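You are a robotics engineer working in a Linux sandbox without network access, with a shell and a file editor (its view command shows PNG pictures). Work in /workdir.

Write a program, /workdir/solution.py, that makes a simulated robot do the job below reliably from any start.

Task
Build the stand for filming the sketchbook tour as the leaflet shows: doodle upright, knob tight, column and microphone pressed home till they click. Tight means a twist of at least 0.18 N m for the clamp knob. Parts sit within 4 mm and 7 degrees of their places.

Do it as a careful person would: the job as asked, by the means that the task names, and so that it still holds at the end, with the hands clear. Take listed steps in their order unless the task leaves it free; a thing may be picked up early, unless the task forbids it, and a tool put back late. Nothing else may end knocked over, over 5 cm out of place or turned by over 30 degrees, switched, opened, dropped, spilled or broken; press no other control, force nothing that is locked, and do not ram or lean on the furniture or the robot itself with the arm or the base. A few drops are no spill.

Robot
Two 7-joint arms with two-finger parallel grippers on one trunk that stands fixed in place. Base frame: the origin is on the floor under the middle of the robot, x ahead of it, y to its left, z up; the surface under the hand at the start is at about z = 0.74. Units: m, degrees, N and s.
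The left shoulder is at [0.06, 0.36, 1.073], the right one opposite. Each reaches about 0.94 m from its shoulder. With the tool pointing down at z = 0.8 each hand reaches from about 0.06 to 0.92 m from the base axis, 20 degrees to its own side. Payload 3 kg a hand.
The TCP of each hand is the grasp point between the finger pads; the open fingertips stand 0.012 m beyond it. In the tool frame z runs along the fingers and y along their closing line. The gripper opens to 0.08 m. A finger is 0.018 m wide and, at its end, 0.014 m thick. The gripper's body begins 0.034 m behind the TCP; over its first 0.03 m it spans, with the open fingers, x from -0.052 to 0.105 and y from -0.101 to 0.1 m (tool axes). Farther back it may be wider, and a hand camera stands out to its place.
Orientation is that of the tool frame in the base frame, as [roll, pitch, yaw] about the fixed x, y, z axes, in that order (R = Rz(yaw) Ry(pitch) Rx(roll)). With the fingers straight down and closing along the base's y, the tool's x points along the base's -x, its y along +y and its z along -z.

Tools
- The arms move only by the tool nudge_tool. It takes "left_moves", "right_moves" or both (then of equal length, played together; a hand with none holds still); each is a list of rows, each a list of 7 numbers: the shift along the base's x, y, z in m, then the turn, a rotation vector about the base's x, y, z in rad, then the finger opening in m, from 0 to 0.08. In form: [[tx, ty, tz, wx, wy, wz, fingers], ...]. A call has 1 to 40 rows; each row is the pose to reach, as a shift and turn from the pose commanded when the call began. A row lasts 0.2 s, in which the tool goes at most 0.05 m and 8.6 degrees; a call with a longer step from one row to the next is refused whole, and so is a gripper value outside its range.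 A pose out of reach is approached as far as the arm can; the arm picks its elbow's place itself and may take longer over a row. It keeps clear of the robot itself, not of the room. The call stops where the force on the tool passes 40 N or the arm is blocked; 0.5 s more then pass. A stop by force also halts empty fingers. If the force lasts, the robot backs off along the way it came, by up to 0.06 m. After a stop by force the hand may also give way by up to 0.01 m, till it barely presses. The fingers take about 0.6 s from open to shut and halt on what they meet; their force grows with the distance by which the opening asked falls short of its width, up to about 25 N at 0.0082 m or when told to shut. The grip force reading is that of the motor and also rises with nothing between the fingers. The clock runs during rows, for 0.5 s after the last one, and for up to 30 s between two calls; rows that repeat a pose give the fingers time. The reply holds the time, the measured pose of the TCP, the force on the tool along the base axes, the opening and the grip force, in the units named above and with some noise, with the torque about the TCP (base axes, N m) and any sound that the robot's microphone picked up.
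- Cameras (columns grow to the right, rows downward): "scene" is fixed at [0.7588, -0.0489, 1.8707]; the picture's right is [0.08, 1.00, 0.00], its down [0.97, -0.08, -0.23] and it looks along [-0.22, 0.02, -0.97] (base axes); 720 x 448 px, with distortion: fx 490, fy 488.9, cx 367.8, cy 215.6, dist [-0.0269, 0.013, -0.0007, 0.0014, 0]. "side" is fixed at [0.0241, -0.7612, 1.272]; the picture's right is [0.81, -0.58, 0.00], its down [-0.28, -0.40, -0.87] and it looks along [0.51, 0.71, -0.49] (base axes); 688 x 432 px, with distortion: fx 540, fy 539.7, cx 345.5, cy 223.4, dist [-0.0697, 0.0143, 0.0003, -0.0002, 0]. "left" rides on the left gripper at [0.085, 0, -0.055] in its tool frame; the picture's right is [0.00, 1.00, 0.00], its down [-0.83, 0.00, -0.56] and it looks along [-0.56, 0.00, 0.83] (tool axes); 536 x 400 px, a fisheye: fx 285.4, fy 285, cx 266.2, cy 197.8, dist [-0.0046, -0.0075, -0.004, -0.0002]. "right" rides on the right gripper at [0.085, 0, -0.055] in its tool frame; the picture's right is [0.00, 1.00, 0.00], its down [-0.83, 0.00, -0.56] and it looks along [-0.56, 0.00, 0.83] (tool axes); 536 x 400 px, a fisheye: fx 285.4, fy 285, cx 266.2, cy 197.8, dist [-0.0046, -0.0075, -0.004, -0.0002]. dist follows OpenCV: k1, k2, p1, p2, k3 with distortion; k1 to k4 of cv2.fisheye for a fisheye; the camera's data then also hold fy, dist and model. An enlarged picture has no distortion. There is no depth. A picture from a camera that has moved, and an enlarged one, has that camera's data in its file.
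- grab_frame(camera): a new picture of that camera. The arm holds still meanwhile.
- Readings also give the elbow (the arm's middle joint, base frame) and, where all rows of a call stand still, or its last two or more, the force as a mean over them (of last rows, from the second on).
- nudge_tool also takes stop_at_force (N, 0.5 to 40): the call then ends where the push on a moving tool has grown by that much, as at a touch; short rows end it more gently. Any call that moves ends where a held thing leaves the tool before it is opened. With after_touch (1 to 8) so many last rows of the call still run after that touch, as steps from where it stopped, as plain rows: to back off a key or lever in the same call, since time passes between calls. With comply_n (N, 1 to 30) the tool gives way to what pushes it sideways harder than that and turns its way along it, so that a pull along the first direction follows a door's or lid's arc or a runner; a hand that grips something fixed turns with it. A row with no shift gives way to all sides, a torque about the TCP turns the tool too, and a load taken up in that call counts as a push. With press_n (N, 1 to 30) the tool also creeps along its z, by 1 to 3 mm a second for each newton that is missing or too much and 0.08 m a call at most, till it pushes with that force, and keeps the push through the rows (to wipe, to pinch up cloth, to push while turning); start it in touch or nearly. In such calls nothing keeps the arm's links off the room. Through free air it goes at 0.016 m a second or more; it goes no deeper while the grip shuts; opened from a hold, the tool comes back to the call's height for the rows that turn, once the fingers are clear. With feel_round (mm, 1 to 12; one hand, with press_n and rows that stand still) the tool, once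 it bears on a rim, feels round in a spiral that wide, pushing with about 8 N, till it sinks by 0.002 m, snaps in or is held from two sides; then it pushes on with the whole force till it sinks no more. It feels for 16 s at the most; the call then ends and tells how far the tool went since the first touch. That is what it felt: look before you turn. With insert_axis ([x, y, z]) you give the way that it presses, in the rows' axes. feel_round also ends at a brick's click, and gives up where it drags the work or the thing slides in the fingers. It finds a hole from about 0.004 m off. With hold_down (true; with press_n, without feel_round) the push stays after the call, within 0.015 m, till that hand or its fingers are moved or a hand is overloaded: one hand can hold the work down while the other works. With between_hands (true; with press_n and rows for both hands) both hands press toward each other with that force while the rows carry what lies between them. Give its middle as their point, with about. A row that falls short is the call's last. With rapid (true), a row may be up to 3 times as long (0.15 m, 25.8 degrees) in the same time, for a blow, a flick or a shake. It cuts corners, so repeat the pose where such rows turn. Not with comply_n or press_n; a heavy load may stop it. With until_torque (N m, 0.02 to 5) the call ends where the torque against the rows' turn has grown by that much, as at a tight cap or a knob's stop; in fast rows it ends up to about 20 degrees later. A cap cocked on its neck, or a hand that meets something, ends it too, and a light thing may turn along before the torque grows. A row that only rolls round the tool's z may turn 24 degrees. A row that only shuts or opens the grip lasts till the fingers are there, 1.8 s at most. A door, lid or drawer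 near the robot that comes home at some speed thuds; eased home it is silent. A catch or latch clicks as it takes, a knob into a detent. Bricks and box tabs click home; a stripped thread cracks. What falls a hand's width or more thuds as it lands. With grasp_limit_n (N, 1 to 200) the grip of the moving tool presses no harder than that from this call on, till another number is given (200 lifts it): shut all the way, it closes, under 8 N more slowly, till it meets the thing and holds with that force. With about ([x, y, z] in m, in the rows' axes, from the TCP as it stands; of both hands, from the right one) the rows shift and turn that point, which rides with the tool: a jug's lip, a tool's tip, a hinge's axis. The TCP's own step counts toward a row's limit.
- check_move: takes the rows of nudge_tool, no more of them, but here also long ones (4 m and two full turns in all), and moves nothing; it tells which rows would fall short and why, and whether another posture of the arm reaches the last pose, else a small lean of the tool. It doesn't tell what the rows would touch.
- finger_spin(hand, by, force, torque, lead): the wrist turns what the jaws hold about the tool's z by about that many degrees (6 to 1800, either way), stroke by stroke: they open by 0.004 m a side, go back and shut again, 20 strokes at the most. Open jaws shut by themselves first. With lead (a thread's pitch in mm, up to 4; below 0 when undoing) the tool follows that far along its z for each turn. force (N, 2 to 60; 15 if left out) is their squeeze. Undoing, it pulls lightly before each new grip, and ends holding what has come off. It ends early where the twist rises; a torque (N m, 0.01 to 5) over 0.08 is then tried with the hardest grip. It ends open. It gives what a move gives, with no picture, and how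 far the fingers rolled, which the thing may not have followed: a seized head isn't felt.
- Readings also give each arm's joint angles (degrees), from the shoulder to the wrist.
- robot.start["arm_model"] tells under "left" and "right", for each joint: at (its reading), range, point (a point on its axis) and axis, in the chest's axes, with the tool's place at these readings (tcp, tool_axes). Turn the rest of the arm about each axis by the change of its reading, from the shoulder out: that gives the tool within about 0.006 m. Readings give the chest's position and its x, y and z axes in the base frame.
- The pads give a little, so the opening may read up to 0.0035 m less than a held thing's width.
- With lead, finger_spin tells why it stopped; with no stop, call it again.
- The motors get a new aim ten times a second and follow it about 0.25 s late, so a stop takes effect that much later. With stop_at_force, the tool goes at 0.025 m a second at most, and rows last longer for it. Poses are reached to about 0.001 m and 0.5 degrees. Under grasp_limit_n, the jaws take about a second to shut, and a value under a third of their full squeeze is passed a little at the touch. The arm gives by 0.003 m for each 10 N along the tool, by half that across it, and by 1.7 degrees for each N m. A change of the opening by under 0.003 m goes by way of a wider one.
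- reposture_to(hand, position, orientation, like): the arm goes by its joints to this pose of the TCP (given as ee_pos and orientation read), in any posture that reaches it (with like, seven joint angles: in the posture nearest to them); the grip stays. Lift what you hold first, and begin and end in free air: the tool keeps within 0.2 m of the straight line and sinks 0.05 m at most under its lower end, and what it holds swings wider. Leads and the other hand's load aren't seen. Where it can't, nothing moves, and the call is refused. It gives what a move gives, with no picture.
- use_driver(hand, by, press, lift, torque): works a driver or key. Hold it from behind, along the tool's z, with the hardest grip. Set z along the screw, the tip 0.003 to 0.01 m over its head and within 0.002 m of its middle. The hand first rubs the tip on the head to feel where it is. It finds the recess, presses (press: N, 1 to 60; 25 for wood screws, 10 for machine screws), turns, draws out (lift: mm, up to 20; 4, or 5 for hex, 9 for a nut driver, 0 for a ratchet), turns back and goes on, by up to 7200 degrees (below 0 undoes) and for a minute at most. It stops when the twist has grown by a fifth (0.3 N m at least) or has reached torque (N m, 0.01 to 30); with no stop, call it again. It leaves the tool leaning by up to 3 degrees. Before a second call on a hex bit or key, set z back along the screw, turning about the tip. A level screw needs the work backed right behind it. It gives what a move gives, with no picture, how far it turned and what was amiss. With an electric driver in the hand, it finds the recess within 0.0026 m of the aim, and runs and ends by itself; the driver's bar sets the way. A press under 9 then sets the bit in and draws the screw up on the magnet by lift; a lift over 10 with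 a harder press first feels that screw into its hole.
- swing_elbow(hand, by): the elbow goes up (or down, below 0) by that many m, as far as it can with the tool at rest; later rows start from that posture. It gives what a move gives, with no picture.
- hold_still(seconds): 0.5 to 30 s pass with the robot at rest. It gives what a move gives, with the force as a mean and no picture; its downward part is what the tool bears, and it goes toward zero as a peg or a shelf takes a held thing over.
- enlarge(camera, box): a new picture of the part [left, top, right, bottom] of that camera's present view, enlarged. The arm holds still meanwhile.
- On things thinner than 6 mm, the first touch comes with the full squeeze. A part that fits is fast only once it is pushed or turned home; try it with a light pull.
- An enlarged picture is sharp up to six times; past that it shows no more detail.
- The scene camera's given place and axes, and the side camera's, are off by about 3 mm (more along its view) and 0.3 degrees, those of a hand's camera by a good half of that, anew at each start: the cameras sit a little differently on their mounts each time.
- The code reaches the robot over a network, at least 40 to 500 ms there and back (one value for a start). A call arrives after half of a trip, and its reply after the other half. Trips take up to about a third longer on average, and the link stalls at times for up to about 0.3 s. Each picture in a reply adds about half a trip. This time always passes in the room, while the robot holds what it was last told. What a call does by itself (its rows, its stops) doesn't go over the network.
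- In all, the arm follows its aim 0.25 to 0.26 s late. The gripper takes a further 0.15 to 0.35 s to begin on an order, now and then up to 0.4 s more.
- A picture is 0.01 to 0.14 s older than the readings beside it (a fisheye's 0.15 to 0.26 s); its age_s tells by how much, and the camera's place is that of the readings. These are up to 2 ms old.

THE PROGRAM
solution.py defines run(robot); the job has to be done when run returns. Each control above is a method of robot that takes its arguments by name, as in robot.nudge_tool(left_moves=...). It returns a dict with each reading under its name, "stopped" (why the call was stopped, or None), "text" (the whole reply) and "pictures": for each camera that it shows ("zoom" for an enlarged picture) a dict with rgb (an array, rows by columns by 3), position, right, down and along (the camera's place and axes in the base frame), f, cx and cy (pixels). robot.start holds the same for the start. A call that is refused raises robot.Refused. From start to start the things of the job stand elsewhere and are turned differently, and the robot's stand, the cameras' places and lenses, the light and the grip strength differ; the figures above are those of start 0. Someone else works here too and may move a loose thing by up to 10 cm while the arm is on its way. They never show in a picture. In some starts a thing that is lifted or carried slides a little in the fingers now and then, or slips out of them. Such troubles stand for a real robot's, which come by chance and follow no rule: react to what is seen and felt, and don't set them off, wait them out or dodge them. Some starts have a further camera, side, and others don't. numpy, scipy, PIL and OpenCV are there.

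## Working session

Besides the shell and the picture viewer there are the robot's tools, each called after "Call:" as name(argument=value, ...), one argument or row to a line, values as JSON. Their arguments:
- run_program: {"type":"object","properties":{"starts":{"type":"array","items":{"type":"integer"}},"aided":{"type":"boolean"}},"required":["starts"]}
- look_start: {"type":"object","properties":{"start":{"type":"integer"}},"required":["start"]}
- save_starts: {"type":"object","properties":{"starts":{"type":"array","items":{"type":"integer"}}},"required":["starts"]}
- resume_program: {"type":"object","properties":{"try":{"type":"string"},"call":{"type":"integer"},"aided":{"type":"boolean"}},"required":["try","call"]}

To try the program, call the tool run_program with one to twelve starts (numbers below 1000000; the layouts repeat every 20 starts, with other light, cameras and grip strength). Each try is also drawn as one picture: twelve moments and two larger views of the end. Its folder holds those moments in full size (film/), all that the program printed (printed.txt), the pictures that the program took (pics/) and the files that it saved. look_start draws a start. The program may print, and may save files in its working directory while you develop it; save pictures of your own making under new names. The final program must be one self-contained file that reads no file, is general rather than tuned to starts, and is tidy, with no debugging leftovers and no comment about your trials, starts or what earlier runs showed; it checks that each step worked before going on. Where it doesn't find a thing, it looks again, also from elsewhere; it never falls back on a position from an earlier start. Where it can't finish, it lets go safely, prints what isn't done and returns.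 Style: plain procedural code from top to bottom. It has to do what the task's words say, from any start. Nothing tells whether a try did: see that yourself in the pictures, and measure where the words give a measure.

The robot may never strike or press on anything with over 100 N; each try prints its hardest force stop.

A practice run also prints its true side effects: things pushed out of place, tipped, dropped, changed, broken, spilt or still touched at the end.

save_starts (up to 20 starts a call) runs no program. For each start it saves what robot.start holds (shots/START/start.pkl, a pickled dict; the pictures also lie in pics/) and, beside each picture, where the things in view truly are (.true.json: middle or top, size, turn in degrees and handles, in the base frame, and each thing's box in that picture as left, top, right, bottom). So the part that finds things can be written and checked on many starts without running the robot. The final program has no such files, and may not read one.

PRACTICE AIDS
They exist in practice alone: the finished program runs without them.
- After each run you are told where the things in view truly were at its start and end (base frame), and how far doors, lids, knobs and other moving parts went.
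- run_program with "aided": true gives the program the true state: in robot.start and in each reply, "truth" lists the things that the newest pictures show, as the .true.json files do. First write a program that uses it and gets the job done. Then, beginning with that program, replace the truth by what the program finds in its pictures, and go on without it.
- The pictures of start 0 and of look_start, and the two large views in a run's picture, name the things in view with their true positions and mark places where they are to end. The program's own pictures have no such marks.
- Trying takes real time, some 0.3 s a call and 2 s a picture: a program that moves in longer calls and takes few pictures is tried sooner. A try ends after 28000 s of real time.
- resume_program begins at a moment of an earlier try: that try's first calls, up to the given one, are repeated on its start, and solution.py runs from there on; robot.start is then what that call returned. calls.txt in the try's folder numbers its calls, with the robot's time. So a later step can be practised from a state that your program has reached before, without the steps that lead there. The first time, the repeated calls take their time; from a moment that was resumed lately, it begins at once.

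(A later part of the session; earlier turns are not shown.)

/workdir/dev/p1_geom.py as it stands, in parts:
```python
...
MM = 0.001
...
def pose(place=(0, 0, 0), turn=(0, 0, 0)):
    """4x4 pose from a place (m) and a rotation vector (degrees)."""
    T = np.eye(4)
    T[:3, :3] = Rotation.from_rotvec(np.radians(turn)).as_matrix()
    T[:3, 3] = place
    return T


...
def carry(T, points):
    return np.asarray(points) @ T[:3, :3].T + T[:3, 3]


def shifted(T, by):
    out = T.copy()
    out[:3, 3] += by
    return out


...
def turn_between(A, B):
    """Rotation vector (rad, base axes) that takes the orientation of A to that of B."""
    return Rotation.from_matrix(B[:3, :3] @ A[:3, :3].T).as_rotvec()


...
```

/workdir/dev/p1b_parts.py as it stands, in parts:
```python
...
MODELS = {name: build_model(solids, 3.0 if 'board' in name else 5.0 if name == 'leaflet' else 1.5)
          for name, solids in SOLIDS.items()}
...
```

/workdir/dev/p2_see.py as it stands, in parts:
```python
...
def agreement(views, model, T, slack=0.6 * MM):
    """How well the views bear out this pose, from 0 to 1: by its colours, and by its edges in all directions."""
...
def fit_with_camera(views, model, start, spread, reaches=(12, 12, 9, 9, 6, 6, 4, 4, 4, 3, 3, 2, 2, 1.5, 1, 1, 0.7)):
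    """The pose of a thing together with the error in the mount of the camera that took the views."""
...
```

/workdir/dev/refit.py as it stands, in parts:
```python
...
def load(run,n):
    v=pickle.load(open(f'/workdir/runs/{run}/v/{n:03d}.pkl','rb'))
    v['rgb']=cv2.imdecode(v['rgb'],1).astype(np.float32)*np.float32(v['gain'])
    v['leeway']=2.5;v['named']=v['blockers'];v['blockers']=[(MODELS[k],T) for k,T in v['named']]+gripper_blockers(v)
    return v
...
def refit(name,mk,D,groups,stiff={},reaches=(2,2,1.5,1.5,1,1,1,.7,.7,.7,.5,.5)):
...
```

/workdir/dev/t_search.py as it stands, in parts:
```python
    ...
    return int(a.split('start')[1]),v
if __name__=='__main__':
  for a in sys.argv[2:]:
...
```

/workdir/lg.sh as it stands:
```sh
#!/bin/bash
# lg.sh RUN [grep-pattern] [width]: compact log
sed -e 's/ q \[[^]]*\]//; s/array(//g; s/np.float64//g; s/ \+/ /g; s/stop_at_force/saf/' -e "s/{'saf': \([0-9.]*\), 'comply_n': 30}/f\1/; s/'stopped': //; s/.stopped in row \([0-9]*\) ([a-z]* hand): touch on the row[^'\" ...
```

```bash
cd /workdir; ./lg.sh 015_start24 . 190 | grep -B14 -m1 -A3 'no clear way'; ./lg.sh 015_start23 'SETB|=====|^plan' 150 | uniq | head -50
```

```text
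fit refit_parent column v [163] x1 score 0.47 moved [0.18 0.15 0.] [-0. -0. -0.] err [0.5 -0.4 -0.4]
fit refit_parent column v [163] x1 score 0.55 moved [0.31 1.06 0.] [-0. -0. 0.44] err [0.6 0.5 -0.4]
 #164 t299.0 r 4 f6 [625.8 0. 1001.2 180.3 0.4 -45.2] F [0.5, 0.0, -0.2] o 0.0254 
 #165 t300.0 r 2 f6 [624.6 -0.5 1001.1 180.8 0.8 -45.2] F [-0.4, 0.4, 0.5] o 0.0254 
 #166 t301.0 r 2 f6 [625.9 0.2 1002. 180.4 0.5 -45.2] F [-1.7, 0.2, 0.2] o 0.0254 
 over [0.6 0.1 153.7] [0. 0. -0.]
 #167 t309.6 r 40 f7 [625.7 -0.2 848.7 180.3 0.4 -45.1] F [0.5, -0.1, 0.7] o 0.0254 {T40, 'stopped in row 40 (right hand)': "touch on the row's line, as far along as the tool got"}
 over [0.3 -0.3 0.4] [0. 0.1 -0.1]
 #168 t311.2 r 3 [625.8 -0.3 848.7 180.3 0.4 -45.1] F [0.1, -0.3, -0.2] o 0.0329 
 #169 t314.0 r 11 f6 [597.7 -0.1 877. 180.3 0.4 -45.1] F [-0.6, -0.1, -0.6] o 0.0329 
fit sits_well long spacer v [170] x1 score 0.90 moved [0.54 -0.06 -0.22] [0.03 0.47 0.21] err [1.1 0.5 -1.1]
TRUE base [0.56, 0.0, 0.762] -90.0 colu [-0.7 0. -0.2] -90.0; long [-0.7 0. 0.2] 91.0
===== ring light at call 170 cpu 79
plan ring light ('left', 'stand', 'cost 4.2', 'tcp', [-40.2, 0. , 13.7]), 'pick', [-183., -0., -15.]), 'place', [-180., 0., -15.]), 'fall', (3.0))
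SETBACK there is no clear way for the right arm
SETBACK there is no clear way for the right arm
SETBACK there is no clear way for the right arm
SETBACK there is no clear way for the right arm
===== battery at call 49 cpu 49
plan battery ('left', 'stand', 'cost 1.5', 'tcp', [0. , 0. , 21.5]), 'pick', [-130., -0., -1.]), 'place', [0., 0., 0.]), 'fall', (0.0))
plan battery ('left', 'stand', 'cost 1.6', 'tcp', [0. , -0. , 21.5]), 'pick', [-129., -5., 7.]), 'place', [0., 0., 0.]), 'fall', (0.0))
plan battery ('left', 'stand', 'cost 1.6', 'tcp', [0. , 0. , 21.5]), 'pick', [-128., -7., 9.]), 'place', [0., 0., 0.]), 'fall', (0.0))
===== rest at call 75 cpu 51
plan rest ('right', 'stand', 'cost 2.4', 'tcp', [0., -0., 19.]), 'pick', [87., -0., -0.]), 'place', [90., 0., 0.]), 'fall', (0.0))
plan rest ('right', 'stand', 'cost 2.5', 'tcp', [0., -0., 19.]), 'pick', [88., -0., 2.]), 'place', [90., 0., 0.]), 'fall', (0.0))
plan rest ('right', 'stand', 'cost 1.7', 'tcp', [0., -0., 16.]), 'pick', [88., -0., 1.]), 'place', [90., 0., 0.]), 'fall', (0.0))
===== book at call 100 cpu 57
plan book ('right', 'stand', 'cost 1.5', 'tcp', [0. , -0. , 9.8]), 'pick', [88., 0., -1.]), 'place', [90., 0., 0.]), 'fall', (0.0))
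plan book ('right', 'stand', 'cost 0.7', 'tcp', [-0. , -0. , 6.5]), 'pick', [88., -0., 0.]), 'place', [90., 0., 0.]), 'fall', (0.0))
===== column at call 276 cpu 62
plan column ('left', 'stand', 'cost 6.5', 'tcp', [-0. , 2.6, 91.5]), 'pick', [-90., 30., -1.]), 'place', [-90., -60., 0.]), 'fall', (0.0))
plan column ('left', 'stand', 'cost 8.2', 'tcp', [-0. , 6.9, 94.]), 'pick', [-88., 33., -2.]), 'place', [-90., -60., 0.]), 'fall', (0.0))
plan column ('left', 'stand', 'cost 6.4', 'tcp', [0. , 2.6, 91.5]), 'pick', [-89., 30., -3.]), 'place', [-90., -60., 0.]), 'fall', (0.0))
===== long spacer at call 309 cpu 69
plan long spacer ('left', 'stand', 'cost 16.4', 'tcp', [0., -0., 55.]), 'pick', [-15., -4., -4.]), 'place', [-90., -7., 0.]), 'fall', (64.5))
plan long spacer ('left', 'ASIDE', 'cost 2.5', 'tcp', [0., 0., 50.]), 'pick', [-15., -4., -4.]), 'place', [-90., -8., 0.]), 'fall', (0.0))
plan long spacer ('right', 'stand', 'cost 8.2', 'tcp', [-5.7, -0. , 60.7]), 'pick', [180., -0., -45.]), 'place', [180., -0., -45.]), 'fall', (0.0))
plan long spacer ('left', 'ASIDE', 'cost 1.6', 'tcp', [0., 0., 50.]), 'pick', [-15., -2., -1.]), 'place', [-90., 0., -0.]), 'fall', (0.0))
plan long spacer ('left', 'ASIDE', 'cost 2.5', 'tcp', [0., 0., 50.]), 'pick', [-15., -2., -7.]), 'place', [-90., -8., 0.]), 'fall', (0.0))
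SETBACK there is no clear way for the left arm
plan long spacer ('right', 'stand', 'cost 8.2', 'tcp', [-5.7, -0. , 60.7]), 'pick', [180., 0., -45.]), 'place', [180., 0., -45.]), 'fall', (0.0))
plan long spacer ('right', 'stand', 'cost 8.2', 'tcp', [-5.7, -0. , 60.7]), 'pick', [180., -0., -45.]), 'place', [180., 0., -45.]), 'fall', (0.0))
plan long spacer ('right', 'stand', 'cost 8.2', 'tcp', [-5.7, -0. , 60.7]), 'pick', [180., 0., -45.]), 'place', [180., 0., -45.]), 'fall', (0.0))
SETBACK the long spacer does not go home
plan long spacer ('right', 'stand', 'cost 8.2', 'tcp', [-5.7, -0. , 60.7]), 'pick', [135., -32., -32.]), 'place', [180., 0., -45.]), 'fall', (0.0))
plan long spacer ('right', 'stand', 'cost 8.2', 'tcp', [-5.7, -0. , 60.7]), 'pick', [135., -31., -32.]), 'place', [180., 0., -45.]), 'fall', (0.0))
plan long spacer ('right', 'stand', 'cost 8.2', 'tcp', [-5.7, -0. , 60.7]), 'pick', [135., -32., -32.]), 'place', [180., 0., -45.]), 'fall', (0.0))
SETBACK the long spacer does not go home
plan long spacer ('right', 'stand', 'cost 8.2', 'tcp', [-5.7, -0. , 60.7]), 'pick', [135., -31., -32.]), 'place', [180., 0., -45.]), 'fall', (0.0))
plan long spacer ('right', 'stand', 'cost 8.2', 'tcp', [-5.7, -0. , 60.7]), 'pick', [134., -31., -32.]), 'place', [180., 0., -45.]), 'fall', (0.0))
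plan long spacer ('right', 'stand', 'cost 8.2', 'tcp', [-5.7, -0. , 60.7]), 'pick', [135., -32., -32.]), 'place', [180., 0., -45.]), 'fall', (0.0))
SETBACK the long spacer does not go home
plan long spacer ('right', 'stand', 'cost 8.2', 'tcp', [-5.7, -0. , 60.7]), 'pick', [135., -32., -32.]), 'place', [180., 0., -45.]), 'fall', (0.0))
plan long spacer ('right', 'stand', 'cost 8.2', 'tcp', [-5.7, -0. , 60.7]), 'pick', [134., -32., -32.]), 'place', [180., 0., -45.]), 'fall', (0.0))
SETBACK the long spacer does not go home
plan long spacer ('right', 'stand', 'cost 8.2', 'tcp', [-5.7, -0. , 60.7]), 'pick', [135., -32., -32.]), 'place', [180., 0., -45.]), 'fall', (0.0))
plan long spacer ('right', 'stand', 'cost 8.2', 'tcp', [-5.7, -0. , 60.7]), 'pick', [134., -31., -32.]), 'place', [180., 0., -45.]), 'fall', (0.0))
SETBACK the long spacer does not go home
plan long spacer ('right', 'stand', 'cost 8.2', 'tcp', [-5.7, -0. , 60.7]), 'pick', [135., -31., -32.]), 'place', [180., 0., -45.]), 'fall', (0.0))
plan long spacer ('right', 'stand', 'cost 8.2', 'tcp', [-5.7, -0. , 60.7]), 'pick', [134., -32., -32.]), 'place', [180., 0., -45.]), 'fall', (0.0))
plan long spacer ('right', 'stand', 'cost 8.2', 'tcp', [-5.7, -0. , 60.7]), 'pick', [135., -32., -32.]), 'place', [180., 0., -45.]), 'fall', (0.0))
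SETBACK the long spacer does not go home
plan long spacer ('right', 'stand', 'cost 8.2', 'tcp', [-5.7, 0. , 60.7]), 'pick', [134., -32., -32.]), 'place', [179., -0., -45.]), 'fall', (0.0))
plan long spacer ('right', 'stand', 'cost 8.1', 'tcp', [-5.7, 0. , 60.7]), 'pick', [134., -32., -32.]), 'place', [179., -0., -45.]), 'fall', (0.0))
plan long spacer ('right', 'stand', 'cost 8.1', 'tcp', [-5.7, 0. , 60.7]), 'pick', [135., -32., -32.]), 'place', [179., -0., -45.]), 'fall', (0.0))
SETBACK the long spacer does not go home
plan long spacer ('right', 'stand', 'cost 8.1', 'tcp', [-5.7, 0. , 60.7]), 'pick', [135., -31., -32.]), 'place', [180., -0., -45.]), 'fall', (0.0))
plan long spacer ('right', 'stand', 'cost 8.1', 'tcp', [-5.7, 0. , 60.7]), 'pick', [134., -31., -32.]), 'place', [180., -0., -45.]), 'fall', (0.0))
```

```bash
cd /workdir; python3 - <<'E'
import pickle,glob
for r in sorted(glob.glob('runs/01[345]_*')):
    f=sorted(glob.glob(r+'/state_*battery.pkl'))
    if f:
        st=pickle.load(open(f[0],'rb'))[0];print(r,round(st['table']*1e3,1),{k:(v[:3,3]*1e3).round(1).tolist() for k,v in st['mount'].items()})
E
./lg.sh 015_start23 . 150 | awk '/===== book/,/===== column/' | grep -E 'fit (meas|check|refit|sits)|over|press|TRUE' | uniq | cut -c1-130 | awk 'NR<26 || NR%6==0' | head -50
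```

```text
runs/014_start21 741.5 {'left': [0.2, 1.9, -3.0], 'right': [0.6, -0.2, -0.5], 'scene': [-5.0, 4.5, -3.1]}
runs/014_start22 739.8 {'left': [-0.8, -2.6, -3.7], 'right': [-0.2, 1.2, 1.2], 'scene': [6.7, -7.0, -4.7]}
runs/014_start24 739.6 {'left': [-0.1, -0.9, -3.5], 'right': [0.2, 0.9, -0.6], 'scene': [-2.2, -2.0, -2.6]}
runs/015_start21 742.6 {'left': [-0.0, 2.0, -2.9], 'right': [0.6, 0.5, -1.5], 'scene': [-5.0, 4.2, -4.2]}
runs/015_start23 741.4 {'left': [-1.2, 1.9, -1.4], 'right': [0.9, 0.5, -0.5], 'scene': [9.1, 5.6, -8.0]}
runs/015_start24 739.0 {'left': [-0.2, -0.9, -2.8], 'right': [0.1, 0.6, -0.1], 'scene': [-2.6, -1.5, -2.2]}
runs/015_start25 741.3 {'left': [0.3, -0.3, -1.7], 'right': [-0.4, -0.4, -2.1], 'scene': [-0.0, 2.4, -13.0]}
fit measure_grip book v [112] x1 score 0.56 moved [-0.2 -0.38 -0.] [0.14 -0.08 -0.02] err [-0. -1.1 1.4]
fit measure_grip book v [116] x1 score 0.68 moved [-0.17 -0.04 -0.23] [0.05 -0.22 -0.01] err [0.5 -0.8 2.2]
fit check_grip book v [116] x6 score 0.62 moved [-0.69 -0. -1.28] [0.03 -3.07 -0.11] err [0.5 -0.3 3.3]
fit refit_parent rest v [117] x1 score 0.51 moved [0.08 0.01 0.01] [-0. 0. -0.] err [-0.2 0.2 -0.3]
fit refit_parent rest v [117] x1 score 0.53 moved [0.58 -0.03 0.02] [-0. -0. -0.15] err [0.3 0.2 -0.3]
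 over [-0.4 0. 7.8] [0.3 0. 0.3]
 over [0.3 -0.4 2.3] [0.1 0.4 0.2]
 over [0.3 -0.5 2.3] [0.1 0.4 0.2]
 over [1.4 -0.2 5.2] [0.2 0.4 0.2]
 over [1.6 -0.4 4.9] [0.2 0.4 0.3]
 over [-1. -0.2 6.8] [0.2 -0.1 0.2]
 over [-0.7 0. 6.6] [0.1 0. 0.2]
 over [0.7 0.9 9.2] [0.2 -0.1 0.2]
 over [1.4 1.9 6.2] [0.6 0.1 0.4]
 over [1.5 2.6 5.9] [1.1 0.2 0.6]
 over [0. -0.5 8.7] [-0.1 0.2 0.1]
 over [0.1 -0.5 2.4] [-0. 0.2 0.1]
 over [0. -0.4 4.6] [-0.1 0.1 0.]
 over [-0.3 -0.4 2.6] [-0.1 0.2 0.1]
 over [-0.2 -0.4 2.5] [0.1 0.3 0.1]
 over [1.2 -0.9 5.2] [0.1 0.3 0.1]
 over [1.3 -0.4 2.5] [0.1 0.3 0.1]
 over [1.3 -0.3 2.5] [0.1 0.3 0.1]
 over [2. -0.3 5.] [-0.1 0.3 0.1]
 over [2. -0.2 5.2] [0.1 0.3 0.1]
 over [0.7 3.3 6.2] [0.7 0.1 0.3]
 over [-0.5 -0.2 2.3] [0.1 0.3 0.]
 over [2.6 0. 5.3] [0.1 0.3 0.]
 over [2.2 3.4 5.6] [1. 0.2 0.2]
 over [-0.8 2.4 6.4] [-0.2 0.1 0.1]
fit refit_parent rest v [193] x1 score 0.50 moved [-0.09 -0.3 -0.01] [0. -0. 0.] err [0.7 0.9 -0.3]
 over [-0.9 -0.1 7.6] [-0.1 0.1 0.]
 over [-0.5 -0.6 8.8] [-0.1 0.1 0.]
 over [1.1 -1. 2.5] [-0.1 -0.2 0.]
 over [-1.3 0. 6.3] [-0.1 -0. 0.1]
 over [0.1 -1.6 2.3] [-0.1 0.2 -0.2]
 over [2.9 -0.2 9.4] [0. -0. 0.1]
 over [1.1 2.2 9.] [-0.1 0.2 -0.2]
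 over [-0.3 -0.4 4.2] [-0.1 0.3 -0.2]
fit check_grip book v [269] x6 score 0.61 moved [-0.05 0.3 -0.96] [0.06 -3.33 -0.04] err [0.5 -0.5 3.1]
TRUE base [0.659, 0.05, 0.762] -90.0 book [0. 1. 1.1] -90.0
```

```bash
cd /workdir; ./lg.sh 015_start23 . 170 | awk '/===== long spacer/,/does not go home/' | tail -52 | grep -v refresh | cut -c1-150
```

```text
fit pick_up long spacer v [365] x1 score 0.89 moved [-0.17 0.12 -0.42] [0.04 0.33 -0.35] err [-0.7 -0.7 2.3]
 #366 t641.9 r 3 [493.4 78.2 803. 179.8 0.1 -44.8] F [-0.4, -0.2, -0.9] o 0.0256 
fit measure_grip long spacer v [367] x1 score 0.84 moved [-0.1 0.44 0.03] [0.11 -0.32 0.11] err [-0.6 -0.1 2.6]
 #368 t645.6 r 13 f12 [493.6 77.8 848.5 179.8 0.1 -44.8] F [-0.3, -0.8, 0.5] o 0.0256 
 #370 t650.4 r 19 [724.2 50.9 1011.5 179.9 -0.2 -45.3] F [-0.6, 0.2, -0.1] o 0.0256 
fit measure_grip long spacer v [371] x1 score 0.80 moved [-0.06 0.04 -0.05] [0.01 0.03 -0.01] err [-0.6 -0.6 2.2]
fit refit_parent column v [372] x1 score 0.50 moved [-0.27 -0.01 0.] [-0. 0. 0.] err [0.8 -0.1 0.3]
fit refit_parent column v [372] x1 score 0.51 moved [-2.19 -0.57 0.] [-0. -0. -0.03] err [-1.1 -0.6 0.3]
 #373 t652.8 r 4 f6 [723.6 50.9 1002. 180.4 0. -44.8] F [0.1, -0.4, -0.3] o 0.0256 
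 #374 t653.9 r 2 f6 [723.3 50.8 1001. 180.4 0.2 -45.2] F [0.4, 0.5, -0.6] o 0.0256 
 over [-0.3 0.4 152.8] [0.1 -0.1 0.2]
 #375 t662.4 r 40 f7 [722.8 50. 851.2 180.3 0.2 -45.1] F [-0.7, 0.4, 0.9] o 0.0256 {T40, 'stopped in row 40 (right hand)': "touch on the row's line, a
 over [-0.9 -0.3 3.] [0.2 0. 0.2]
 #376 t663.9 r 4 f7 [722.6 50. 851.2 180.4 0.3 -45.1] F [-1.4, -0.8, 0.9] o 0.0256 {T4, 'stopped in row 4 (right hand)': "touch on the row's line, as 
 over [-1.1 -0.3 3.] [0.2 0. 0.3]
 #377 t669.6 r 10 {'press_n': 10, , 'feel_round': 2} [722.1 49.4 851. 179.3 -0.3 -45.4] F [1.7, 1.6, 0.3] o 0.0256 {'stopped in row 10 (right hand): i
 over [-1.3 -0.8 2.8] [0.4 -0.3 -0.7]
 #378 t671.2 r 4 f7 [722.2 49.5 851. 179.3 -0.4 -45.4] F [0.9, 0.0, 0.5] o 0.0256 {T4, 'stopped in row 4 (right hand)': "touch on the row's line, as f
 over [-1.2 -0.7 2.8] [0.3 -0.3 -0.8]
 #379 t679.9 r 40 f12 [722.7 49. 1008.2 179.2 -0.4 -45.4] F [0.4, -0.2, -0.2] o 0.0256 
 #380 t681.0 r 2 f12 [722.3 49.8 1012.6 179.3 -0.3 -45.4] F [-0.2, 0.6, -0.2] o 0.0256 
 #382 t682.6 r 3 [722.9 50.4 1012.4 180. -0.1 -45.] F [1.3, -0.4, -1.0] o 0.0256 
fit measure_grip long spacer v [383] x1 score 0.76 moved [-0.01 0. -0.01] [0.01 -0.13 -0.] err [-1.1 -0.1 3.]
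fit refit_parent column v [384] x1 score 0.36 moved [-0.24 -0.03 0.] [-0. -0. 0.] err [0.6 -0.1 0.3]
fit refit_parent column v [384] x1 score 0.56 moved [-1.69 -0.47 0.] [-0. -0. 0.09] err [-0.9 -0.5 0.3]
 #385 t685.0 r 4 f6 [721.9 50.3 1001.4 180.6 -0.1 -45.2] F [-0.2, -0.2, 0.1] o 0.0256 
 over [-0.1 -0. 153.2] [-0.3 0.1 0.2]
 #386 t693.8 r 40 f7 [722.1 50.2 851.5 180.6 -0.1 -45.2] F [0.0, -1.0, 0.8] o 0.0256 {T40, 'stopped in row 40 (right hand)': "touch on the row's line,
 over [0.1 -0.1 3.3] [-0.3 0.1 0.2]
 #387 t695.2 r 4 f7 [722.1 50.2 851.5 180.6 -0.1 -45.2] F [0.7, -0.9, 0.6] o 0.0256 {T4, 'stopped in row 4 (right hand)': "touch on the row's line, as
 over [0.1 -0.1 3.3] [-0.3 0.1 0.2]
 #388 t701.1 r 10 {'press_n': 10, , 'feel_round': 2} [721.6 49.6 851.1 179.4 -0.4 -45.6] F [0.5, 0.5, 1.6] o 0.0256 {'stopped in row 10 (right hand): 
 over [0. -0.2 2.9] [0.2 -0.3 -0.7]
 #389 t702.6 r 4 f7 [721.7 49.7 851.1 179.5 -0.3 -45.6] F [0.2, 0.5, 1.3] o 0.0256 {T4, 'stopped in row 4 (right hand)': "touch on the row's line, as 
 over [0.1 -0.1 2.9] [0.2 -0.3 -0.6]
 #390 t711.3 r 40 f12 [721.9 49.7 1008. 179.5 -0.3 -45.6] F [-0.5, 0.9, 0.0] o 0.0256 
 #391 t712.5 r 2 f12 [722. 49.6 1012.8 179.5 -0.3 -45.6] F [-0.1, 0.8, -0.3] o 0.0256 
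 #393 t714.1 r 3 [721.8 49.9 1012.4 180.2 -0.1 -45.2] F [-0.1, 0.3, -0.7] o 0.0256 
fit measure_grip long spacer v [394] x1 score 0.77 moved [0.1 -0.05 0.12] [0.01 0.02 -0.] err [-0.9 -0.6 3.]
fit refit_parent column v [395] x1 score 0.59 moved [0.23 -0.07 0.] [0. -0. 0.] err [-0.7 -0.6 0.3]
fit refit_parent column v [395] x1 score 0.59 moved [0.36 0.14 0.] [-0. -0. 0.11] err [-0.5 -0.4 0.3]
 #396 t716.4 r 4 f6 [721.8 49.9 1000.9 180.2 -0.1 -45.2] F [0.0, -0.1, 0.3] o 0.0256 
 over [-0.3 -0. 152.7] [-0. 0. -0.1]
 #397 t725.1 r 40 f7 [722.6 50. 851. 180.2 -0.1 -45.2] F [-0.3, 0.0, 1.7] o 0.0256 {T40, 'stopped in row 40 (right hand)': "touch on the row's line, a
 over [0.5 0.1 2.8] [-0. 0. -0.1]
 #398 t726.6 r 4 f7 [722.4 50. 851. 180.2 -0.1 -45.2] F [-1.0, -0.1, 1.4] o 0.0256 {T4, 'stopped in row 4 (right hand)': "touch on the row's line, as 
 over [0.3 0.1 2.8] [-0. 0. -0.1]
 #399 t735.1 r 10 {'press_n': 10, , 'feel_round': 2} [722.6 49.6 851. 180.7 0.7 -45.4] F [-0.3, 1.0, 0.7] o 0.0256 {'stopped in row 10 (right hand): i
 over [0.7 0.1 2.8] [0.3 -0.2 0.6]
 #400 t736.6 r 4 f7 [722.6 49.6 851. 180.6 0.6 -45.4] F [0.0, 1.3, -0.2] o 0.0256 {T4, 'stopped in row 4 (right hand)': "touch on the row's line, as f
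 over [0.7 0.1 2.8] [0.3 -0.2 0.5]
SETBACK the long spacer does not go home
```

```bash
cd /workdir; cat > dev/t_cal.py <<'E'
exec(open('/workdir/dev/refit.py').read())
import os,re
def calviews(run):
    st=pickle.load(open(sorted(glob.glob(f'/workdir/runs/{run}/state_*battery.pkl'))[0],'rb'))[0]
    ns=sorted(int(os.path.basename(f)[:3]) for f in glob.glob(f'/workdir/runs/{run}/v/[0-9][0-9][0-9].pkl'))[:8]
    V=[load(run,n) for n in ns]
    return st,{'left':V[:4],'right':V[4:]}
if __name__=='__main__':
  for run in sys.argv[1:]:
    st,V=calviews(run);B=st['where']['base'];true=pose(np.round(B[:3,3]*[100,100,0])/100+[0,0,0.74])
    for h in V:
        W=[dict(v,rgb=v['rgb']*np.float32(st['gain'][h]),blockers=v['blockers'][-1:]) for v in V[h]]
        o=[]
        for sp,start in [((20,20,10,.01,.01,5),shifted(true,(.002,.002,0))),((20,20,.01,.01,.01,5),shifted(true,(.002,.002,0))),((.01,.01,.01,.01,.01,.01),true)]:
            T,m=fit_with_camera(W,MODELS['base'],start,sp)
            tcp=carry(m,(0,-0.039,0.093))-(0,-0.039,0.093)
            o.append('B%s m%s r%s s%.2f'%(((T[:3,3]-true[:3,3])/MM).round(1),(m[:3,3]/MM).round(1),np.degrees(turn_between(np.eye(4),m)).round(2),np.mean([agreement([dict(v,T=v['T']@m)],MODELS['base'],T) for v in W])))
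        print(run[-11:],h[0],' | '.join(o).replace('[ ','[').replace('  ',' '),flush=True)
E
export OMP_NUM_THREADS=1; (python3 dev/t_cal.py 014_start21 015_start21 014_start22 > /tmp/a.txt 2>&1 &); python3 dev/t_cal.py 014_start24 015_start24 015_start23 015_start25 > /tmp/b.txt 2>&1; cat /tmp/a.txt /tmp/b.txt
```

```text
014_start21 l B[1.1 0.2 1. ] m[0.2 1.9 -3. ] r[-0.11 -0.02 0.03] s0.72 | B[1.1 0.1 0. ] m[0.1 1.7 -2. ] r[-0.09 -0.02 0.02] s0.70 | B[0. 0. -0.] m[0.2 1.4 -1.9] r[-0.02 -0.01 0.02] s0.57
014_start21 r B[-0.2 0.3 1.5] m[0.6 -0.2 -0.5] r[-0.2 -0.03 -0.01] s0.75 | B[-0.3 0.5 0. ] m[0.7 -0.6 1. ] r[-0.18 -0.03 -0. ] s0.72 | B[-0. 0. 0.] m[0.5 -0.6 0.9] r[-0.23 -0.05 0.06] s0.68
015_start21 l B[1.3 0.2 1.1] m[0. 2. -3.] r[-0.1 -0.01 0. ] s0.73 | B[1.2 0.1 0. ] m[-0.1 1.7 -1.9] r[-0.08 -0.01 -0. ] s0.71 | B[0. 0. -0.] m[0.2 1.2 -1.6] r[-0.03 -0.01 0.01] s0.56
015_start21 r B[-0.2 0.2 2.6] m[0.6 0.5 -1.5] r[-0.2 -0.02 -0.01] s0.74 | B[-0.2 0.4 0. ] m[0.7 -0.4 1. ] r[-0.18 -0.03 0.02] s0.67 | B[-0. 0. 0.] m[0.5 -0.6 1. ] r[-0.24 -0.05 0.08] s0.64
014_start22 l B[-0.8 -0.1 0. ] m[-0.8 -2.5 -3.7] r[-0.02 -0.02 -0. ] s0.65 | B[-0.8 -0.1 -0. ] m[-0.8 -2.5 -3.7] r[-0.01 -0.02 -0. ] s0.65 | B[-0. -0. 0.] m[-0.6 -2.3 -3.7] r[-0.06 -0.05 -0.06] s0.59
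014_start22 r B[0.3 -0.1 -0.2] m[-0.2 1.2 1.2] r[-0.21 -0.05 0.02] s0.70 | B[0.3 -0.1 -0. ] m[-0.2 1.3 1. ] r[-0.21 -0.05 0.01] s0.70 | B[0. -0. -0.] m[-0.3 1.2 0.9] r[-0.18 -0.03 -0.07] s0.68
014_start24 l B[-0.1 -0.4 0.8] m[-0.1 -0.9 -3.5] r[-0.09 -0.06 0.01] s0.73 | B[-0.1 -0.4 0. ] m[-0.1 -1.1 -2.8] r[-0.09 -0.06 0.01] s0.72 | B[-0. -0. 0.] m[0. -0.8 -2.7] r[-0.06 -0.03 -0.02] s0.69
014_start24 r B[0.3 0.6 -0.4] m[0.2 0.9 -0.6] r[-0.13 -0.02 -0.03] s0.67 | B[0.3 0.6 -0. ] m[0.1 1. -1. ] r[-0.14 -0.01 -0.03] s0.68 | B[0. 0. 0.] m[-0.3 0.8 -1. ] r[-0.16 -0.02 -0.01] s0.63
015_start24 l B[-0.1 -0.4 0.2] m[-0.2 -0.9 -2.8] r[-0.08 -0.03 -0. ] s0.72 | B[-0.1 -0.5 0. ] m[-0.2 -0.9 -2.5] r[-0.06 -0.03 -0. ] s0.71 | B[-0. -0. 0.] m[0.1 -0.6 -2.4] r[-0.04 -0.02 -0.02] s0.69
015_start24 r B[0.7 0.6 -0.9] m[0.1 0.6 -0.1] r[-0.16 -0.08 0.01] s0.67 | B[0.7 0.5 -0. ] m[-0. 1. -1.] r[-0.15 -0.08 0. ] s0.67 | B[0. 0. -0.] m[-0.6 0.8 -0.9] r[-0.14 -0.06 0.04] s0.59
015_start23 l B[-0.2 0.9 0.6] m[-1.2 1.9 -1.4] r[-0.14 -0.1  0.01] s0.66 | B[-0.2 0.9 0. ] m[-1.2 1.7 -0.9] r[-0.13 -0.1  0.01] s0.66 | B[0. 0. -0.] m[-2.1 1.4 -0.8] r[-0.16 -0.08 0.05] s0.58
015_start23 r B[0.3 0.1 1.4] m[1.  0.5 -0.5] r[-0.2 -0.02 0.02] s0.73 | B[0.2 0.2 0. ] m[1. 0.2 0.9] r[-0.18 -0.01 0.02] s0.71 | B[0. 0. 0.] m[0.8 0.1 0.8] r[-0.17 -0.01 0.03] s0.70
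015_start25 l B[0.5 -0.3 0.6] m[0.4 -0.3 -2.4] r[-0.09 0.09 -0. ] s0.66 | B[0.4 -0.3 0. ] m[0.3 -0.4 -1.8] r[-0.06 0.1 -0. ] s0.65 | B[0. -0. -0.] m[0.7 -0.4 -1.8] r[-0.02 0.09 0. ] s0.63
015_start25 r B[0.3 0.7 1.3] m[-0.4 -0.4 -2.1] r[-0.13 -0.03 -0.02] s0.68 | B[0.2 0.8 0. ] m[-0.3 -0.7 -0.9] r[-0.09 -0.04 -0.02] s0.66 | B[-0. 0. 0.] m[-1.1 -0.7 -0.9] r[-0.12 -0.02 0.05] s0.61
```

```bash
cd /workdir; ./lg.sh 015_start23 . 210 | awk '/===== arm/,/xxxx/' | grep -v 'refresh\|SETBACK there is no room' | cut -c1-200 | head -40; grep -m1 -B12 "no clear way for the left" runs/015_start23/log.txt | cut -c1-170
```

```text
===== arm at call 1047 cpu 133
plan arm ('right', 'stand', 'cost 6.2', 'tcp', [-51.5, 0. , 16.2]), 'pick', [-118., 7., -3.]), 'place', [179., -0., -8.]), 'fall', (0.0))
 #1049 t2255.2 r 23 [719.5 -243.8 884.7 -69.7 6.3 -2.7] F [0.1, 0.2, 0.4] o 0.08 
 #1050 t2257.8 r 9 [716.8 -330.4 865.7 -117.8 6.5 -2.9] F [0.4, -0.2, -0.5] o 0.08 
fit recognise arm v [1051] x4 score 0.65 moved [0.56 0.49 0.8] [-0.2 -0.09 0.04] err [0.5 0.5 2.]
fit recognise arm v [1051] x8 score 0.65 moved [0.5 0.47 -5.05] [-6.66 -12.56 0.08] err [0.5 0.4 2.2]
plan arm ('right', 'stand', 'cost 6.2', 'tcp', [-51.5, 0. , 16.2]), 'pick', [-118., 6., -3.]), 'place', [179., -0., -8.]), 'fall', (0.0))
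 #1053 t2261.5 r 4 [742.7 -281.4 839.3 -117.5 6.4 -3.2] F [-0.6, 0.0, -0.9] o 0.0357 
fit recognise arm v [1051, 1054] x4 score 0.61 moved [0.05 -0.23 0.59] [0.41 -0.44 0.02] err [0.6 0.2 2.6]
fit recognise arm v [1051, 1054] x8 score 0.61 moved [0.01 -0.27 -5.01] [-5.8 -13.03 -0.04] err [0.5 0.2 3.]
plan arm ('right', 'stand', 'cost 6.2', 'tcp', [-51.5, 0. , 16.2]), 'pick', [-118., 7., -4.]), 'place', [179., -0., -8.]), 'fall', (0.0))
 #1055 t2267.4 r 3 [742.7 -281.5 839.4 -117.5 6.5 -3.3] F [-0.4, 0.3, -1.0] o 0.0357 
 #1056 t2269.8 r 8 f6 [743.4 -279.7 814.8 -117.5 6.4 -3.2] F [0.1, -0.4, 0.4] o 0.0357 
 #1057 t2270.9 r 2 f6 [743.4 -279.9 814.8 -117.8 7.3 -3.7] F [-0.5, 0.7, -0.3] o 0.0357 
 #1058 t2274.5 r 14 f6 [746.9 -273.4 764.5 -117.8 6.8 -4.] F [0.9, 0.0, -0.1] o 0.0357 
fit pick_up arm v [1059] x1 score 0.58 moved [-0.1 -0.12 0.17] [-0.13 0.26 0.04] err [0.5 0.1 2.8]
 #1060 t2276.7 r 3 [746.8 -273.3 764.5 -117.8 6.6 -3.7] F [0.4, -0.1, -0.6] o 0.0209 
fit measure_grip arm v [1061] x1 score 0.59 moved [0.26 0.39 -0.07] [0.15 -0.26 -0.1] err [0.9 0.3 2.7]
 #1062 t2280.5 r 13 f12 [746.9 -273.4 809.5 -117.8 6.6 -3.7] F [0.4, 0.8, -0.9] o 0.0209 
SETBACK there is no clear way for the right arm
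 #1063 t2284.7 r 13 f12 [746.7 -272.9 854.6 -117.8 6.6 -3.7] F [0.0, 0.8, -0.2] o 0.0209 
 #1064 t2288.6 r 13 f12 [746.8 -273.9 899.8 -117.8 6.6 -3.7] F [-0.8, 0.2, -0.6] o 0.0209 
 #1065 t2292.6 r 13 f12 [747.2 -273.4 944.9 -117.8 6.6 -3.7] F [-0.1, 0.4, -1.7] o 0.0209 
 #1066 t2296.5 r 13 f12 [746.7 -273.2 989.5 -117.8 6.6 -3.7] F [0.1, 0.4, -0.9] o 0.0209 
 #1067 t2300.5 r 13 f12 [746.9 -273.1 1034.8 -117.8 6.6 -3.7] F [0.3, 0.4, -0.8] o 0.0209 
 #1068 t2304.4 r 13 f12 [746.9 -273.5 1079.3 -117.8 6.6 -3.7] F [-0.4, -0.2, -0.5] o 0.0209 
 #1069 t2308.3 r 13 f12 [746.6 -273.1 1124.6 -117.8 6.6 -3.7] F [0.3, 0.6, -0.6] o 0.0209 
 #1070 t2312.5 r 13 f12 [746.7 -273.5 1169.5 -117.8 6.6 -3.7] F [-0.4, 0.6, 0.0] o 0.0209 
 #1071 t2316.4 r 13 f12 [746.9 -273.1 1214.5 -117.8 6.6 -3.7] F [0.3, 0.5, -1.9] o 0.0209 
 #1072 t2320.4 r 13 f12 [747. -273.9 1260. -117.8 6.6 -3.7] F [0.4, -0.5, -0.8] o 0.0209 
 #1073 t2323.7 r 13 f12 [746. -273.6 1289.1 -117.8 6.8 -3.9] F [0.4, -0.1, -0.3] o 0.0209 {'right hand out of reach, approached as far as the arm can': 'row 9 (row 9: joint 7 at its end (1 is at the s
SETBACK the arm could not be fitted
 #1074 t2325.3 r 13 f12 [745.6 -272.8 1290.2 -117.8 6.7 -3.9] F [0.5, -0.4, -1.2] o 0.0209 {'right hand out of reach, approached as far as the arm can': 'row 1 (row 1: joint 7 at its end (1 is at the 
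 #1075 t2327.0 r 13 f12 [744.5 -273.2 1291.9 -117.8 6.7 -4.] F [0.6, 0.7, -0.8] o 0.0209 {'right hand out of reach, approached as far as the arm can': 'row 1 (row 1: joint 7 at its end (1 is at the sh
 #1076 t2328.7 r 13 f12 [743.7 -273.1 1292.9 -117.8 6.7 -4.] F [0.2, -0.1, -0.6] o 0.0209 {'right hand out of reach, approached as far as the arm can': 'row 1 (row 1: joint 7 at its end (1 is at the s
cpu 150
  #314 t548.4 nudge l 5  [811.1  66.2 864.9 -14.8  -1.8  -1.2] F [0.2, 0.3, 0.4] o 0.0401 q [ 26  67 -11  43  12  69   3] 
fit recognise long spacer v [312, 315] x4 score 0.77 moved [-0.86  1.32  0.49] [ 1.7   1.32 -0.31] err [-1.6  1.2  0.9] 0.4s
plan long spacer ('left', 'ASIDE', 'cost 2.5', 'tcp', array([ 0.,  0., 50.]), 'pick', array([-15.,  -2.,  -7.]), 'place', array([-90.,  -8.,   0.]), 'fall', np.float64(0.
  #316 t551.5 nudge l 3  [811.1  66.2 865.2 -14.8  -1.8  -1.2] F [1.1, 0.1, -0.4] o 0.0401 q [ 26  67 -11  43  12  69   3] 
  #317 t553.9 nudge l 8 {'stop_at_force': 6, 'comply_n': 30} [804.6  66.4 839.9 -14.8  -2.   -7. ] F [-0.2, 0.8, -0.5] o 0.0401 q [ 29  61 -12  60  12  53   2] 
  #318 t555.0 nudge l 2 {'stop_at_force': 6, 'comply_n': 30} [805.3  65.2 841.  -14.9  -1.7  -7.4] F [0.8, 0.2, -0.3] o 0.0401 q [ 29  61 -12  61  12  52   2] 
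  #319 t556.2 nudge l 2 {'stop_at_force': 6, 'comply_n': 30} [805.1  66.5 841.1 -14.8  -2.1  -7.3] F [-0.2, -0.3, 0.1] o 0.0401 q [ 29  60 -12  61  12  52   2] 
  #320 t559.8 nudge l 14 {'stop_at_force': 6, 'comply_n': 30} [811.4  63.9 790.3 -14.8  -2.1  -7.3] F [-0.6, 0.6, -0.6] o 0.0401 q [ 28  68 -11  54  12  51   2] 
fit pick_up long spacer v [321] x1 score 0.83 moved [0.44 0.09 0.13] [-0.07 -0.23  0.02] err [-1.2  1.3  1. ] 0.0s
  #322 t561.9 nudge l 3  [811.4  63.8 790.2 -15.3  -2.2  -7.3] F [0.7, -0.5, 0.5] o 0.0256 q [ 28  68 -11  54  12  51   2] 
fit measure_grip long spacer v [323] x1 score 0.84 moved [-0.48  0.59 -0.1 ] [-0.   -0.09  0.06] err [-1.1  0.2  1.1] 0.0s
  #324 t565.6 nudge l 13 {'stop_at_force': 12, 'comply_n': 30} [810.9  63.9 835.5 -15.3  -2.2  -7.3] F [0.3, -0.3, -0.4] o 0.0256 q [ 28  63 -11  57  11  53   2] 
SETBACK there is no clear way for the left arm
```

View /workdir/runs/015_start23/film.png

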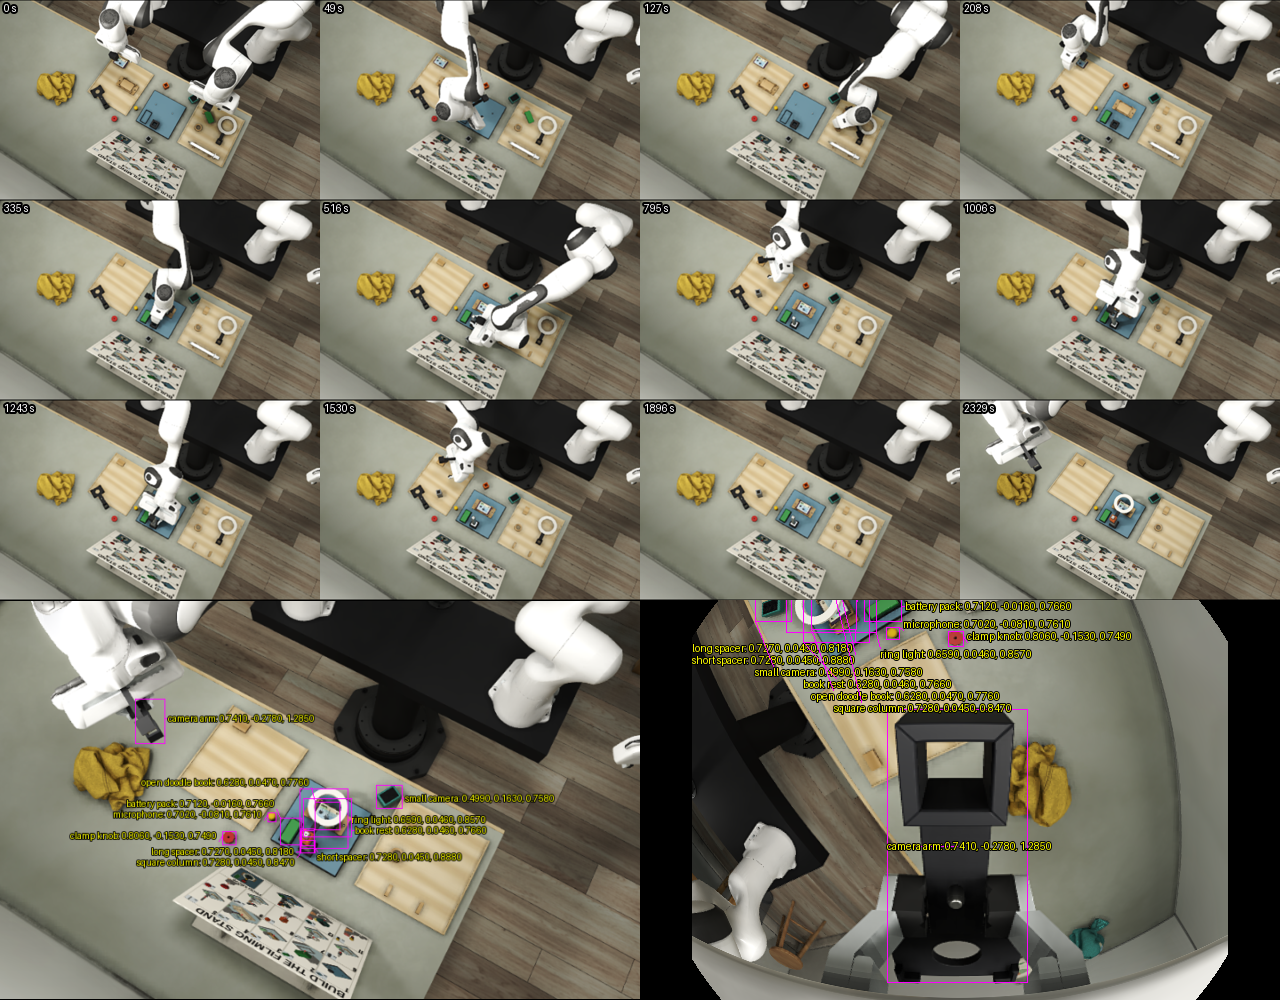

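```bash
cd /workdir; ./lg.sh 015_start25 'SETB|=====|^plan|recognise (rest|book|batt)' 140 | uniq | head -48 | cut -c1-135;  ./lg.sh 015_start25 'sits_well arm|TRUE' 150 | head -12; ./lg.sh 015_start25 . 140 | grep -B3 -m2 slipped | cut -c1-140
```

```text
===== battery at call 41 cpu 46
plan battery ('left', 'stand', 'cost 1.2', 'tcp', [0. , -0. , 21.5]), 'pick', [-6., -1., 0.]), 'place', [0., 0., 0.]), 'fall', (0.0))
fit recognise battery v [46] x4 score 0.64 moved [3.95 -1.55 -5.5] [-6.04 11.5 -5.5] err [4.4 -1.9 -1.7]
fit recognise battery v [46] x8 score 0.64 moved [5.22 -1. -9.36] [2.69 17.05 -10.03] err [5.7 -1.2 0.5]
SETBACK the battery is not where it was
fit recognise battery v [60, 63] x4 score 0.81 moved [0.08 0.31 -4.39] [-0.7 -0.06 -0.17] err [0.5 -0. -0.6]
plan battery ('left', 'stand', 'cost 2.0', 'tcp', [0. , 0. , 21.5]), 'pick', [-6., -2., 0.]), 'place', [0., 0., 0.]), 'fall', (0.0))
fit recognise battery v [66] x4 score 0.88 moved [0.57 0.47 -1.47] [0.1 0.36 0.19] err [1.1 0.5 -2.]
plan battery ('left', 'stand', 'cost 1.4', 'tcp', [0. , -0. , 21.5]), 'pick', [-6., -2., 0.]), 'place', [0., 0., 0.]), 'fall', (0.0))
fit recognise battery v [66, 69] x4 score 0.87 moved [-0.59 -0.6 1.37] [1.52 -0.52 -0.3] err [0.5 -0.1 -0.7]
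plan battery ('left', 'stand', 'cost 1.2', 'tcp', [0. , -0. , 21.5]), 'pick', [-6., -0., -0.]), 'place', [0., 0., 0.]), 'fall', (0.0))
===== rest at call 87 cpu 50
plan rest None
SETBACK no grip takes the rest toward its place
fit recognise rest v [101, 104] x4 score 0.60 moved [0.31 1.85 5.05] [0.4 1.68 0.03] err [0.1 1. 1.1]
fit recognise rest v [101, 104] x8 score 0.60 moved [0.47 1.81 -0.93] [14.35 0.61 0.21] err [0.1 1. 1.1]
plan rest ('right', 'stand', 'cost 2.2', 'tcp', [-0., 0., 19.]), 'pick', [86., -0., 0.]), 'place', [90., 0., 0.]), 'fall', (0.0))
fit recognise rest v [107] x4 score 0.52 moved [1.04 -0.31 -1.13] [0.34 -0.63 0.24] err [1.2 0.6 -0.1]
fit recognise rest v [107] x8 score 0.52 moved [2.49 0.45 -8.99] [15.27 -4.12 0.6] err [2.6 1.4 -1.9]
plan rest ('right', 'stand', 'cost 4.0', 'tcp', [-0. , 35.7, 23.]), 'pick', [86., 1., -3.]), 'place', [90., 0., 0.]), 'fall', (0.0))
fit recognise rest v [107, 110] x4 score 0.60 moved [-2.63 -1.5 3.43] [-1.79 3.78 -0.13] err [0. -0.1 1.5]
fit recognise rest v [107, 110] x8 score 0.60 moved [-2.3 -1.36 -2.56] [12.15 3.05 0.16] err [0. -0.1 1.5]
plan rest ('right', 'stand', 'cost 2.2', 'tcp', [-0., 0., 19.]), 'pick', [86., -1., 1.]), 'place', [90., 0., 0.]), 'fall', (0.0))
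fit recognise rest v [107, 110, 113] x4 score 0.64 moved [0.06 0.18 -0.3] [0.21 -0.03 -0.03] err [0.1 0.1 1.2]
fit recognise rest v [107, 110, 113] x8 score 0.62 moved [0.11 -0.02 -5.82] [13.96 -1.69 -0.09] err [0.2 -0.1 1.7]
plan rest ('right', 'stand', 'cost 2.2', 'tcp', [-0., 0., 19.]), 'pick', [86., -0., 1.]), 'place', [90., 0., 0.]), 'fall', (0.0))
SETBACK the rest slipped out of the fingers
fit recognise rest v [137, 140] x4 score 0.66 moved [1.57 0.33 8.43] [1.64 -0.23 -0.33] err [0.1 0.4 0.4]
plan rest ('right', 'stand', 'cost 1.4', 'tcp', [-0., 0., 16.]), 'pick', [95., 5., -0.]), 'place', [90., 0., 0.]), 'fall', (0.0))
fit recognise rest v [143] x4 score 0.53 moved [1.5 0.39 -1.92] [1.37 -1.15 0.25] err [1.6 0.7 -1.6]
fit recognise rest v [143] x8 score 0.54 moved [3.22 1.82 -9.3] [-12.11 0.66 1.43] err [3.3 1.6 -3.]
plan rest ('right', 'stand', 'cost 2.2', 'tcp', [-0., 0., 14.]), 'pick', [96., 6., 9.]), 'place', [90., 0., 0.]), 'fall', (0.0))
fit recognise rest v [143, 146] x4 score 0.61 moved [-2.98 -2.2 3.5] [-1.7 -2.4 -1.49] err [0.4 -0.6 0.5]
fit recognise rest v [143, 146] x8 score 0.61 moved [-3.19 -1.5 -2.4] [-15.65 -3.95 -1.45] err [0.4 -0.6 0.6]
plan rest ('right', 'stand', 'cost 1.4', 'tcp', [-0., 0., 16.]), 'pick', [95., 5., -1.]), 'place', [90., 0., 0.]), 'fall', (0.0))
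fit recognise rest v [143, 146, 149] x4 score 0.63 moved [-0.14 0.15 -0.01] [-0.04 0.17 0.06] err [0.2 -0.4 0.6]
fit recognise rest v [143, 146, 149] x8 score 0.63 moved [-0.1 0.7 -6.07] [-13.96 -0.95 -0.13] err [0.2 -0.4 0.5]
plan rest ('right', 'stand', 'cost 1.4', 'tcp', [-0., 0., 16.]), 'pick', [95., 5., -0.]), 'place', [90., 0., 0.]), 'fall', (0.0))
===== book at call 187 cpu 106
plan book None
SETBACK no grip takes the book toward its place
fit recognise book v [201, 204] x4 score 0.77 moved [1.57 1.07 5.25] [0.95 0.75 -0.19] err [-0.3 0.9 1.2]
plan book ('right', 'stand', 'cost 1.3', 'tcp', [-0. , 0. , 9.8]), 'pick', [78., 0., -1.]), 'place', [90., 0., 0.]), 'fall', (0.0))
fit recognise book v [207] x4 score 0.59 moved [-0.79 -0.42 -0.26] [0.13 0.46 0.08] err [-1.1 0.5 0.9]
fit recognise book v [207] x8 score 0.47 moved [-3.07 1.47 -9.16] [-12.51 -1.24 -1.9] err [-3.4 2.4 -2.]
plan book ('right', 'stand', 'cost 1.3', 'tcp', [-0. , 0. , 9.8]), 'pick', [78., 0., -0.]), 'place', [90., 0., 0.]), 'fall', (0.0))
fit recognise book v [207, 210] x4 score 0.69 moved [0.48 -0.39 0.95] [-0.53 -0. -0.01] err [-0.6 0.1 1.9]
plan book ('right', 'stand', 'cost 1.3', 'tcp', [-0. , 0. , 9.8]), 'pick', [78., -0., -0.]), 'place', [90., 0., 0.]), 'fall', (0.0))
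TRUE base [0.61, 0.05, 0.762] -90.0 batt [-0.2 0.1 -0.5] -90.0
TRUE base [0.61, 0.05, 0.762] -90.0 rest [-1. 1. 1.4] 90.0
TRUE base [0.61, 0.05, 0.762] -90.0 book [1. 1. 1.1] -90.0
TRUE base [0.61, 0.05, 0.762] -90.0 colu [-0.7 0. -0.2] -90.0
TRUE base [0.61, 0.05, 0.762] -90.0 colu [-0.7 0. -0.2] -90.0; long [-0.7 1. 0.2] 90.0
TRUE base [0.61, 0.05, 0.762] -90.0 colu [-0.7 0. -0.2] -90.0; ring [-0.2 0. -1.8] -90.0
TRUE base [0.61, 0.05, 0.762] -90.0 colu [-0.7 0. -0.2] -90.0; shor [-0.7 0. 0.7] -180.0
fit sits_well arm v [428] x4 score 0.45 moved [1.28 -0.7 -2.4] [0.15 -5.21 0.05] err [-1.5 0.6 0.9]
fit sits_well arm v [428, 431, 434] x6 score 0.52 moved [2.56 -0.52 -2.37] [0.38 -4.68 0.23] err [-0.2 0.8 0.9]
fit sits_well arm v [484] x4 score 0.42 moved [1.08 -0.72 -4.62] [-0.03 -7.01 0.06] err [-2.7 -0.4 -1.3]
fit sits_well arm v [484, 487, 490] x6 score 0.53 moved [3.88 -0.58 -3.17] [0.38 -4.89 0.13] err [0.1 -0.3 0.2]
fit sits_well arm v [541] x4 score 0.41 moved [0.86 -0.02 -4.47] [0.06 -7.09 0.1] err [-2.8 -0.8 -1.3]
fit measure_grip rest v [119] x1 score 0.72 moved [-0.16 0.28 -0.12] [0.33 -0.49 -0.03] err [-0.9 0.2 1.3]
 #120 t211.5 r 13 f12 [552.4 -224.6 810.5 86.2 -0.4 0.7] F [-0.2, 0.2, 0.2] o 0.0568 
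 #122 t213.8 r 16 [566.8 -92.3 851.2 87.8 -0.8 0.4] F [0.5, 0.2, -0.4] o 0.0038 {'stopped in row 9 (right hand): the held thing left the too
SETBACK the rest slipped out of the fingers
--
 #377 t663.5 r 3 [697. -330.6 763.8 -26.3 0.9 3.6] F [-0.2, 0.6, -0.7] o 0.0208 
fit measure_grip arm v [378] x1 score 0.60 moved [0.11 0.57 -0.09] [-0.11 -0.46 -0.04] err [-0.7 0.3 1.6]
 #379 t666.5 r 13 f12 [696.9 -329.9 800.3 -26.3 0.9 3.6] F [-0.5, -0.7, 0.9] o 0.0003 {'stopped in row 11 (right hand): the held thing left 
SETBACK the arm slipped out of the fingers
```

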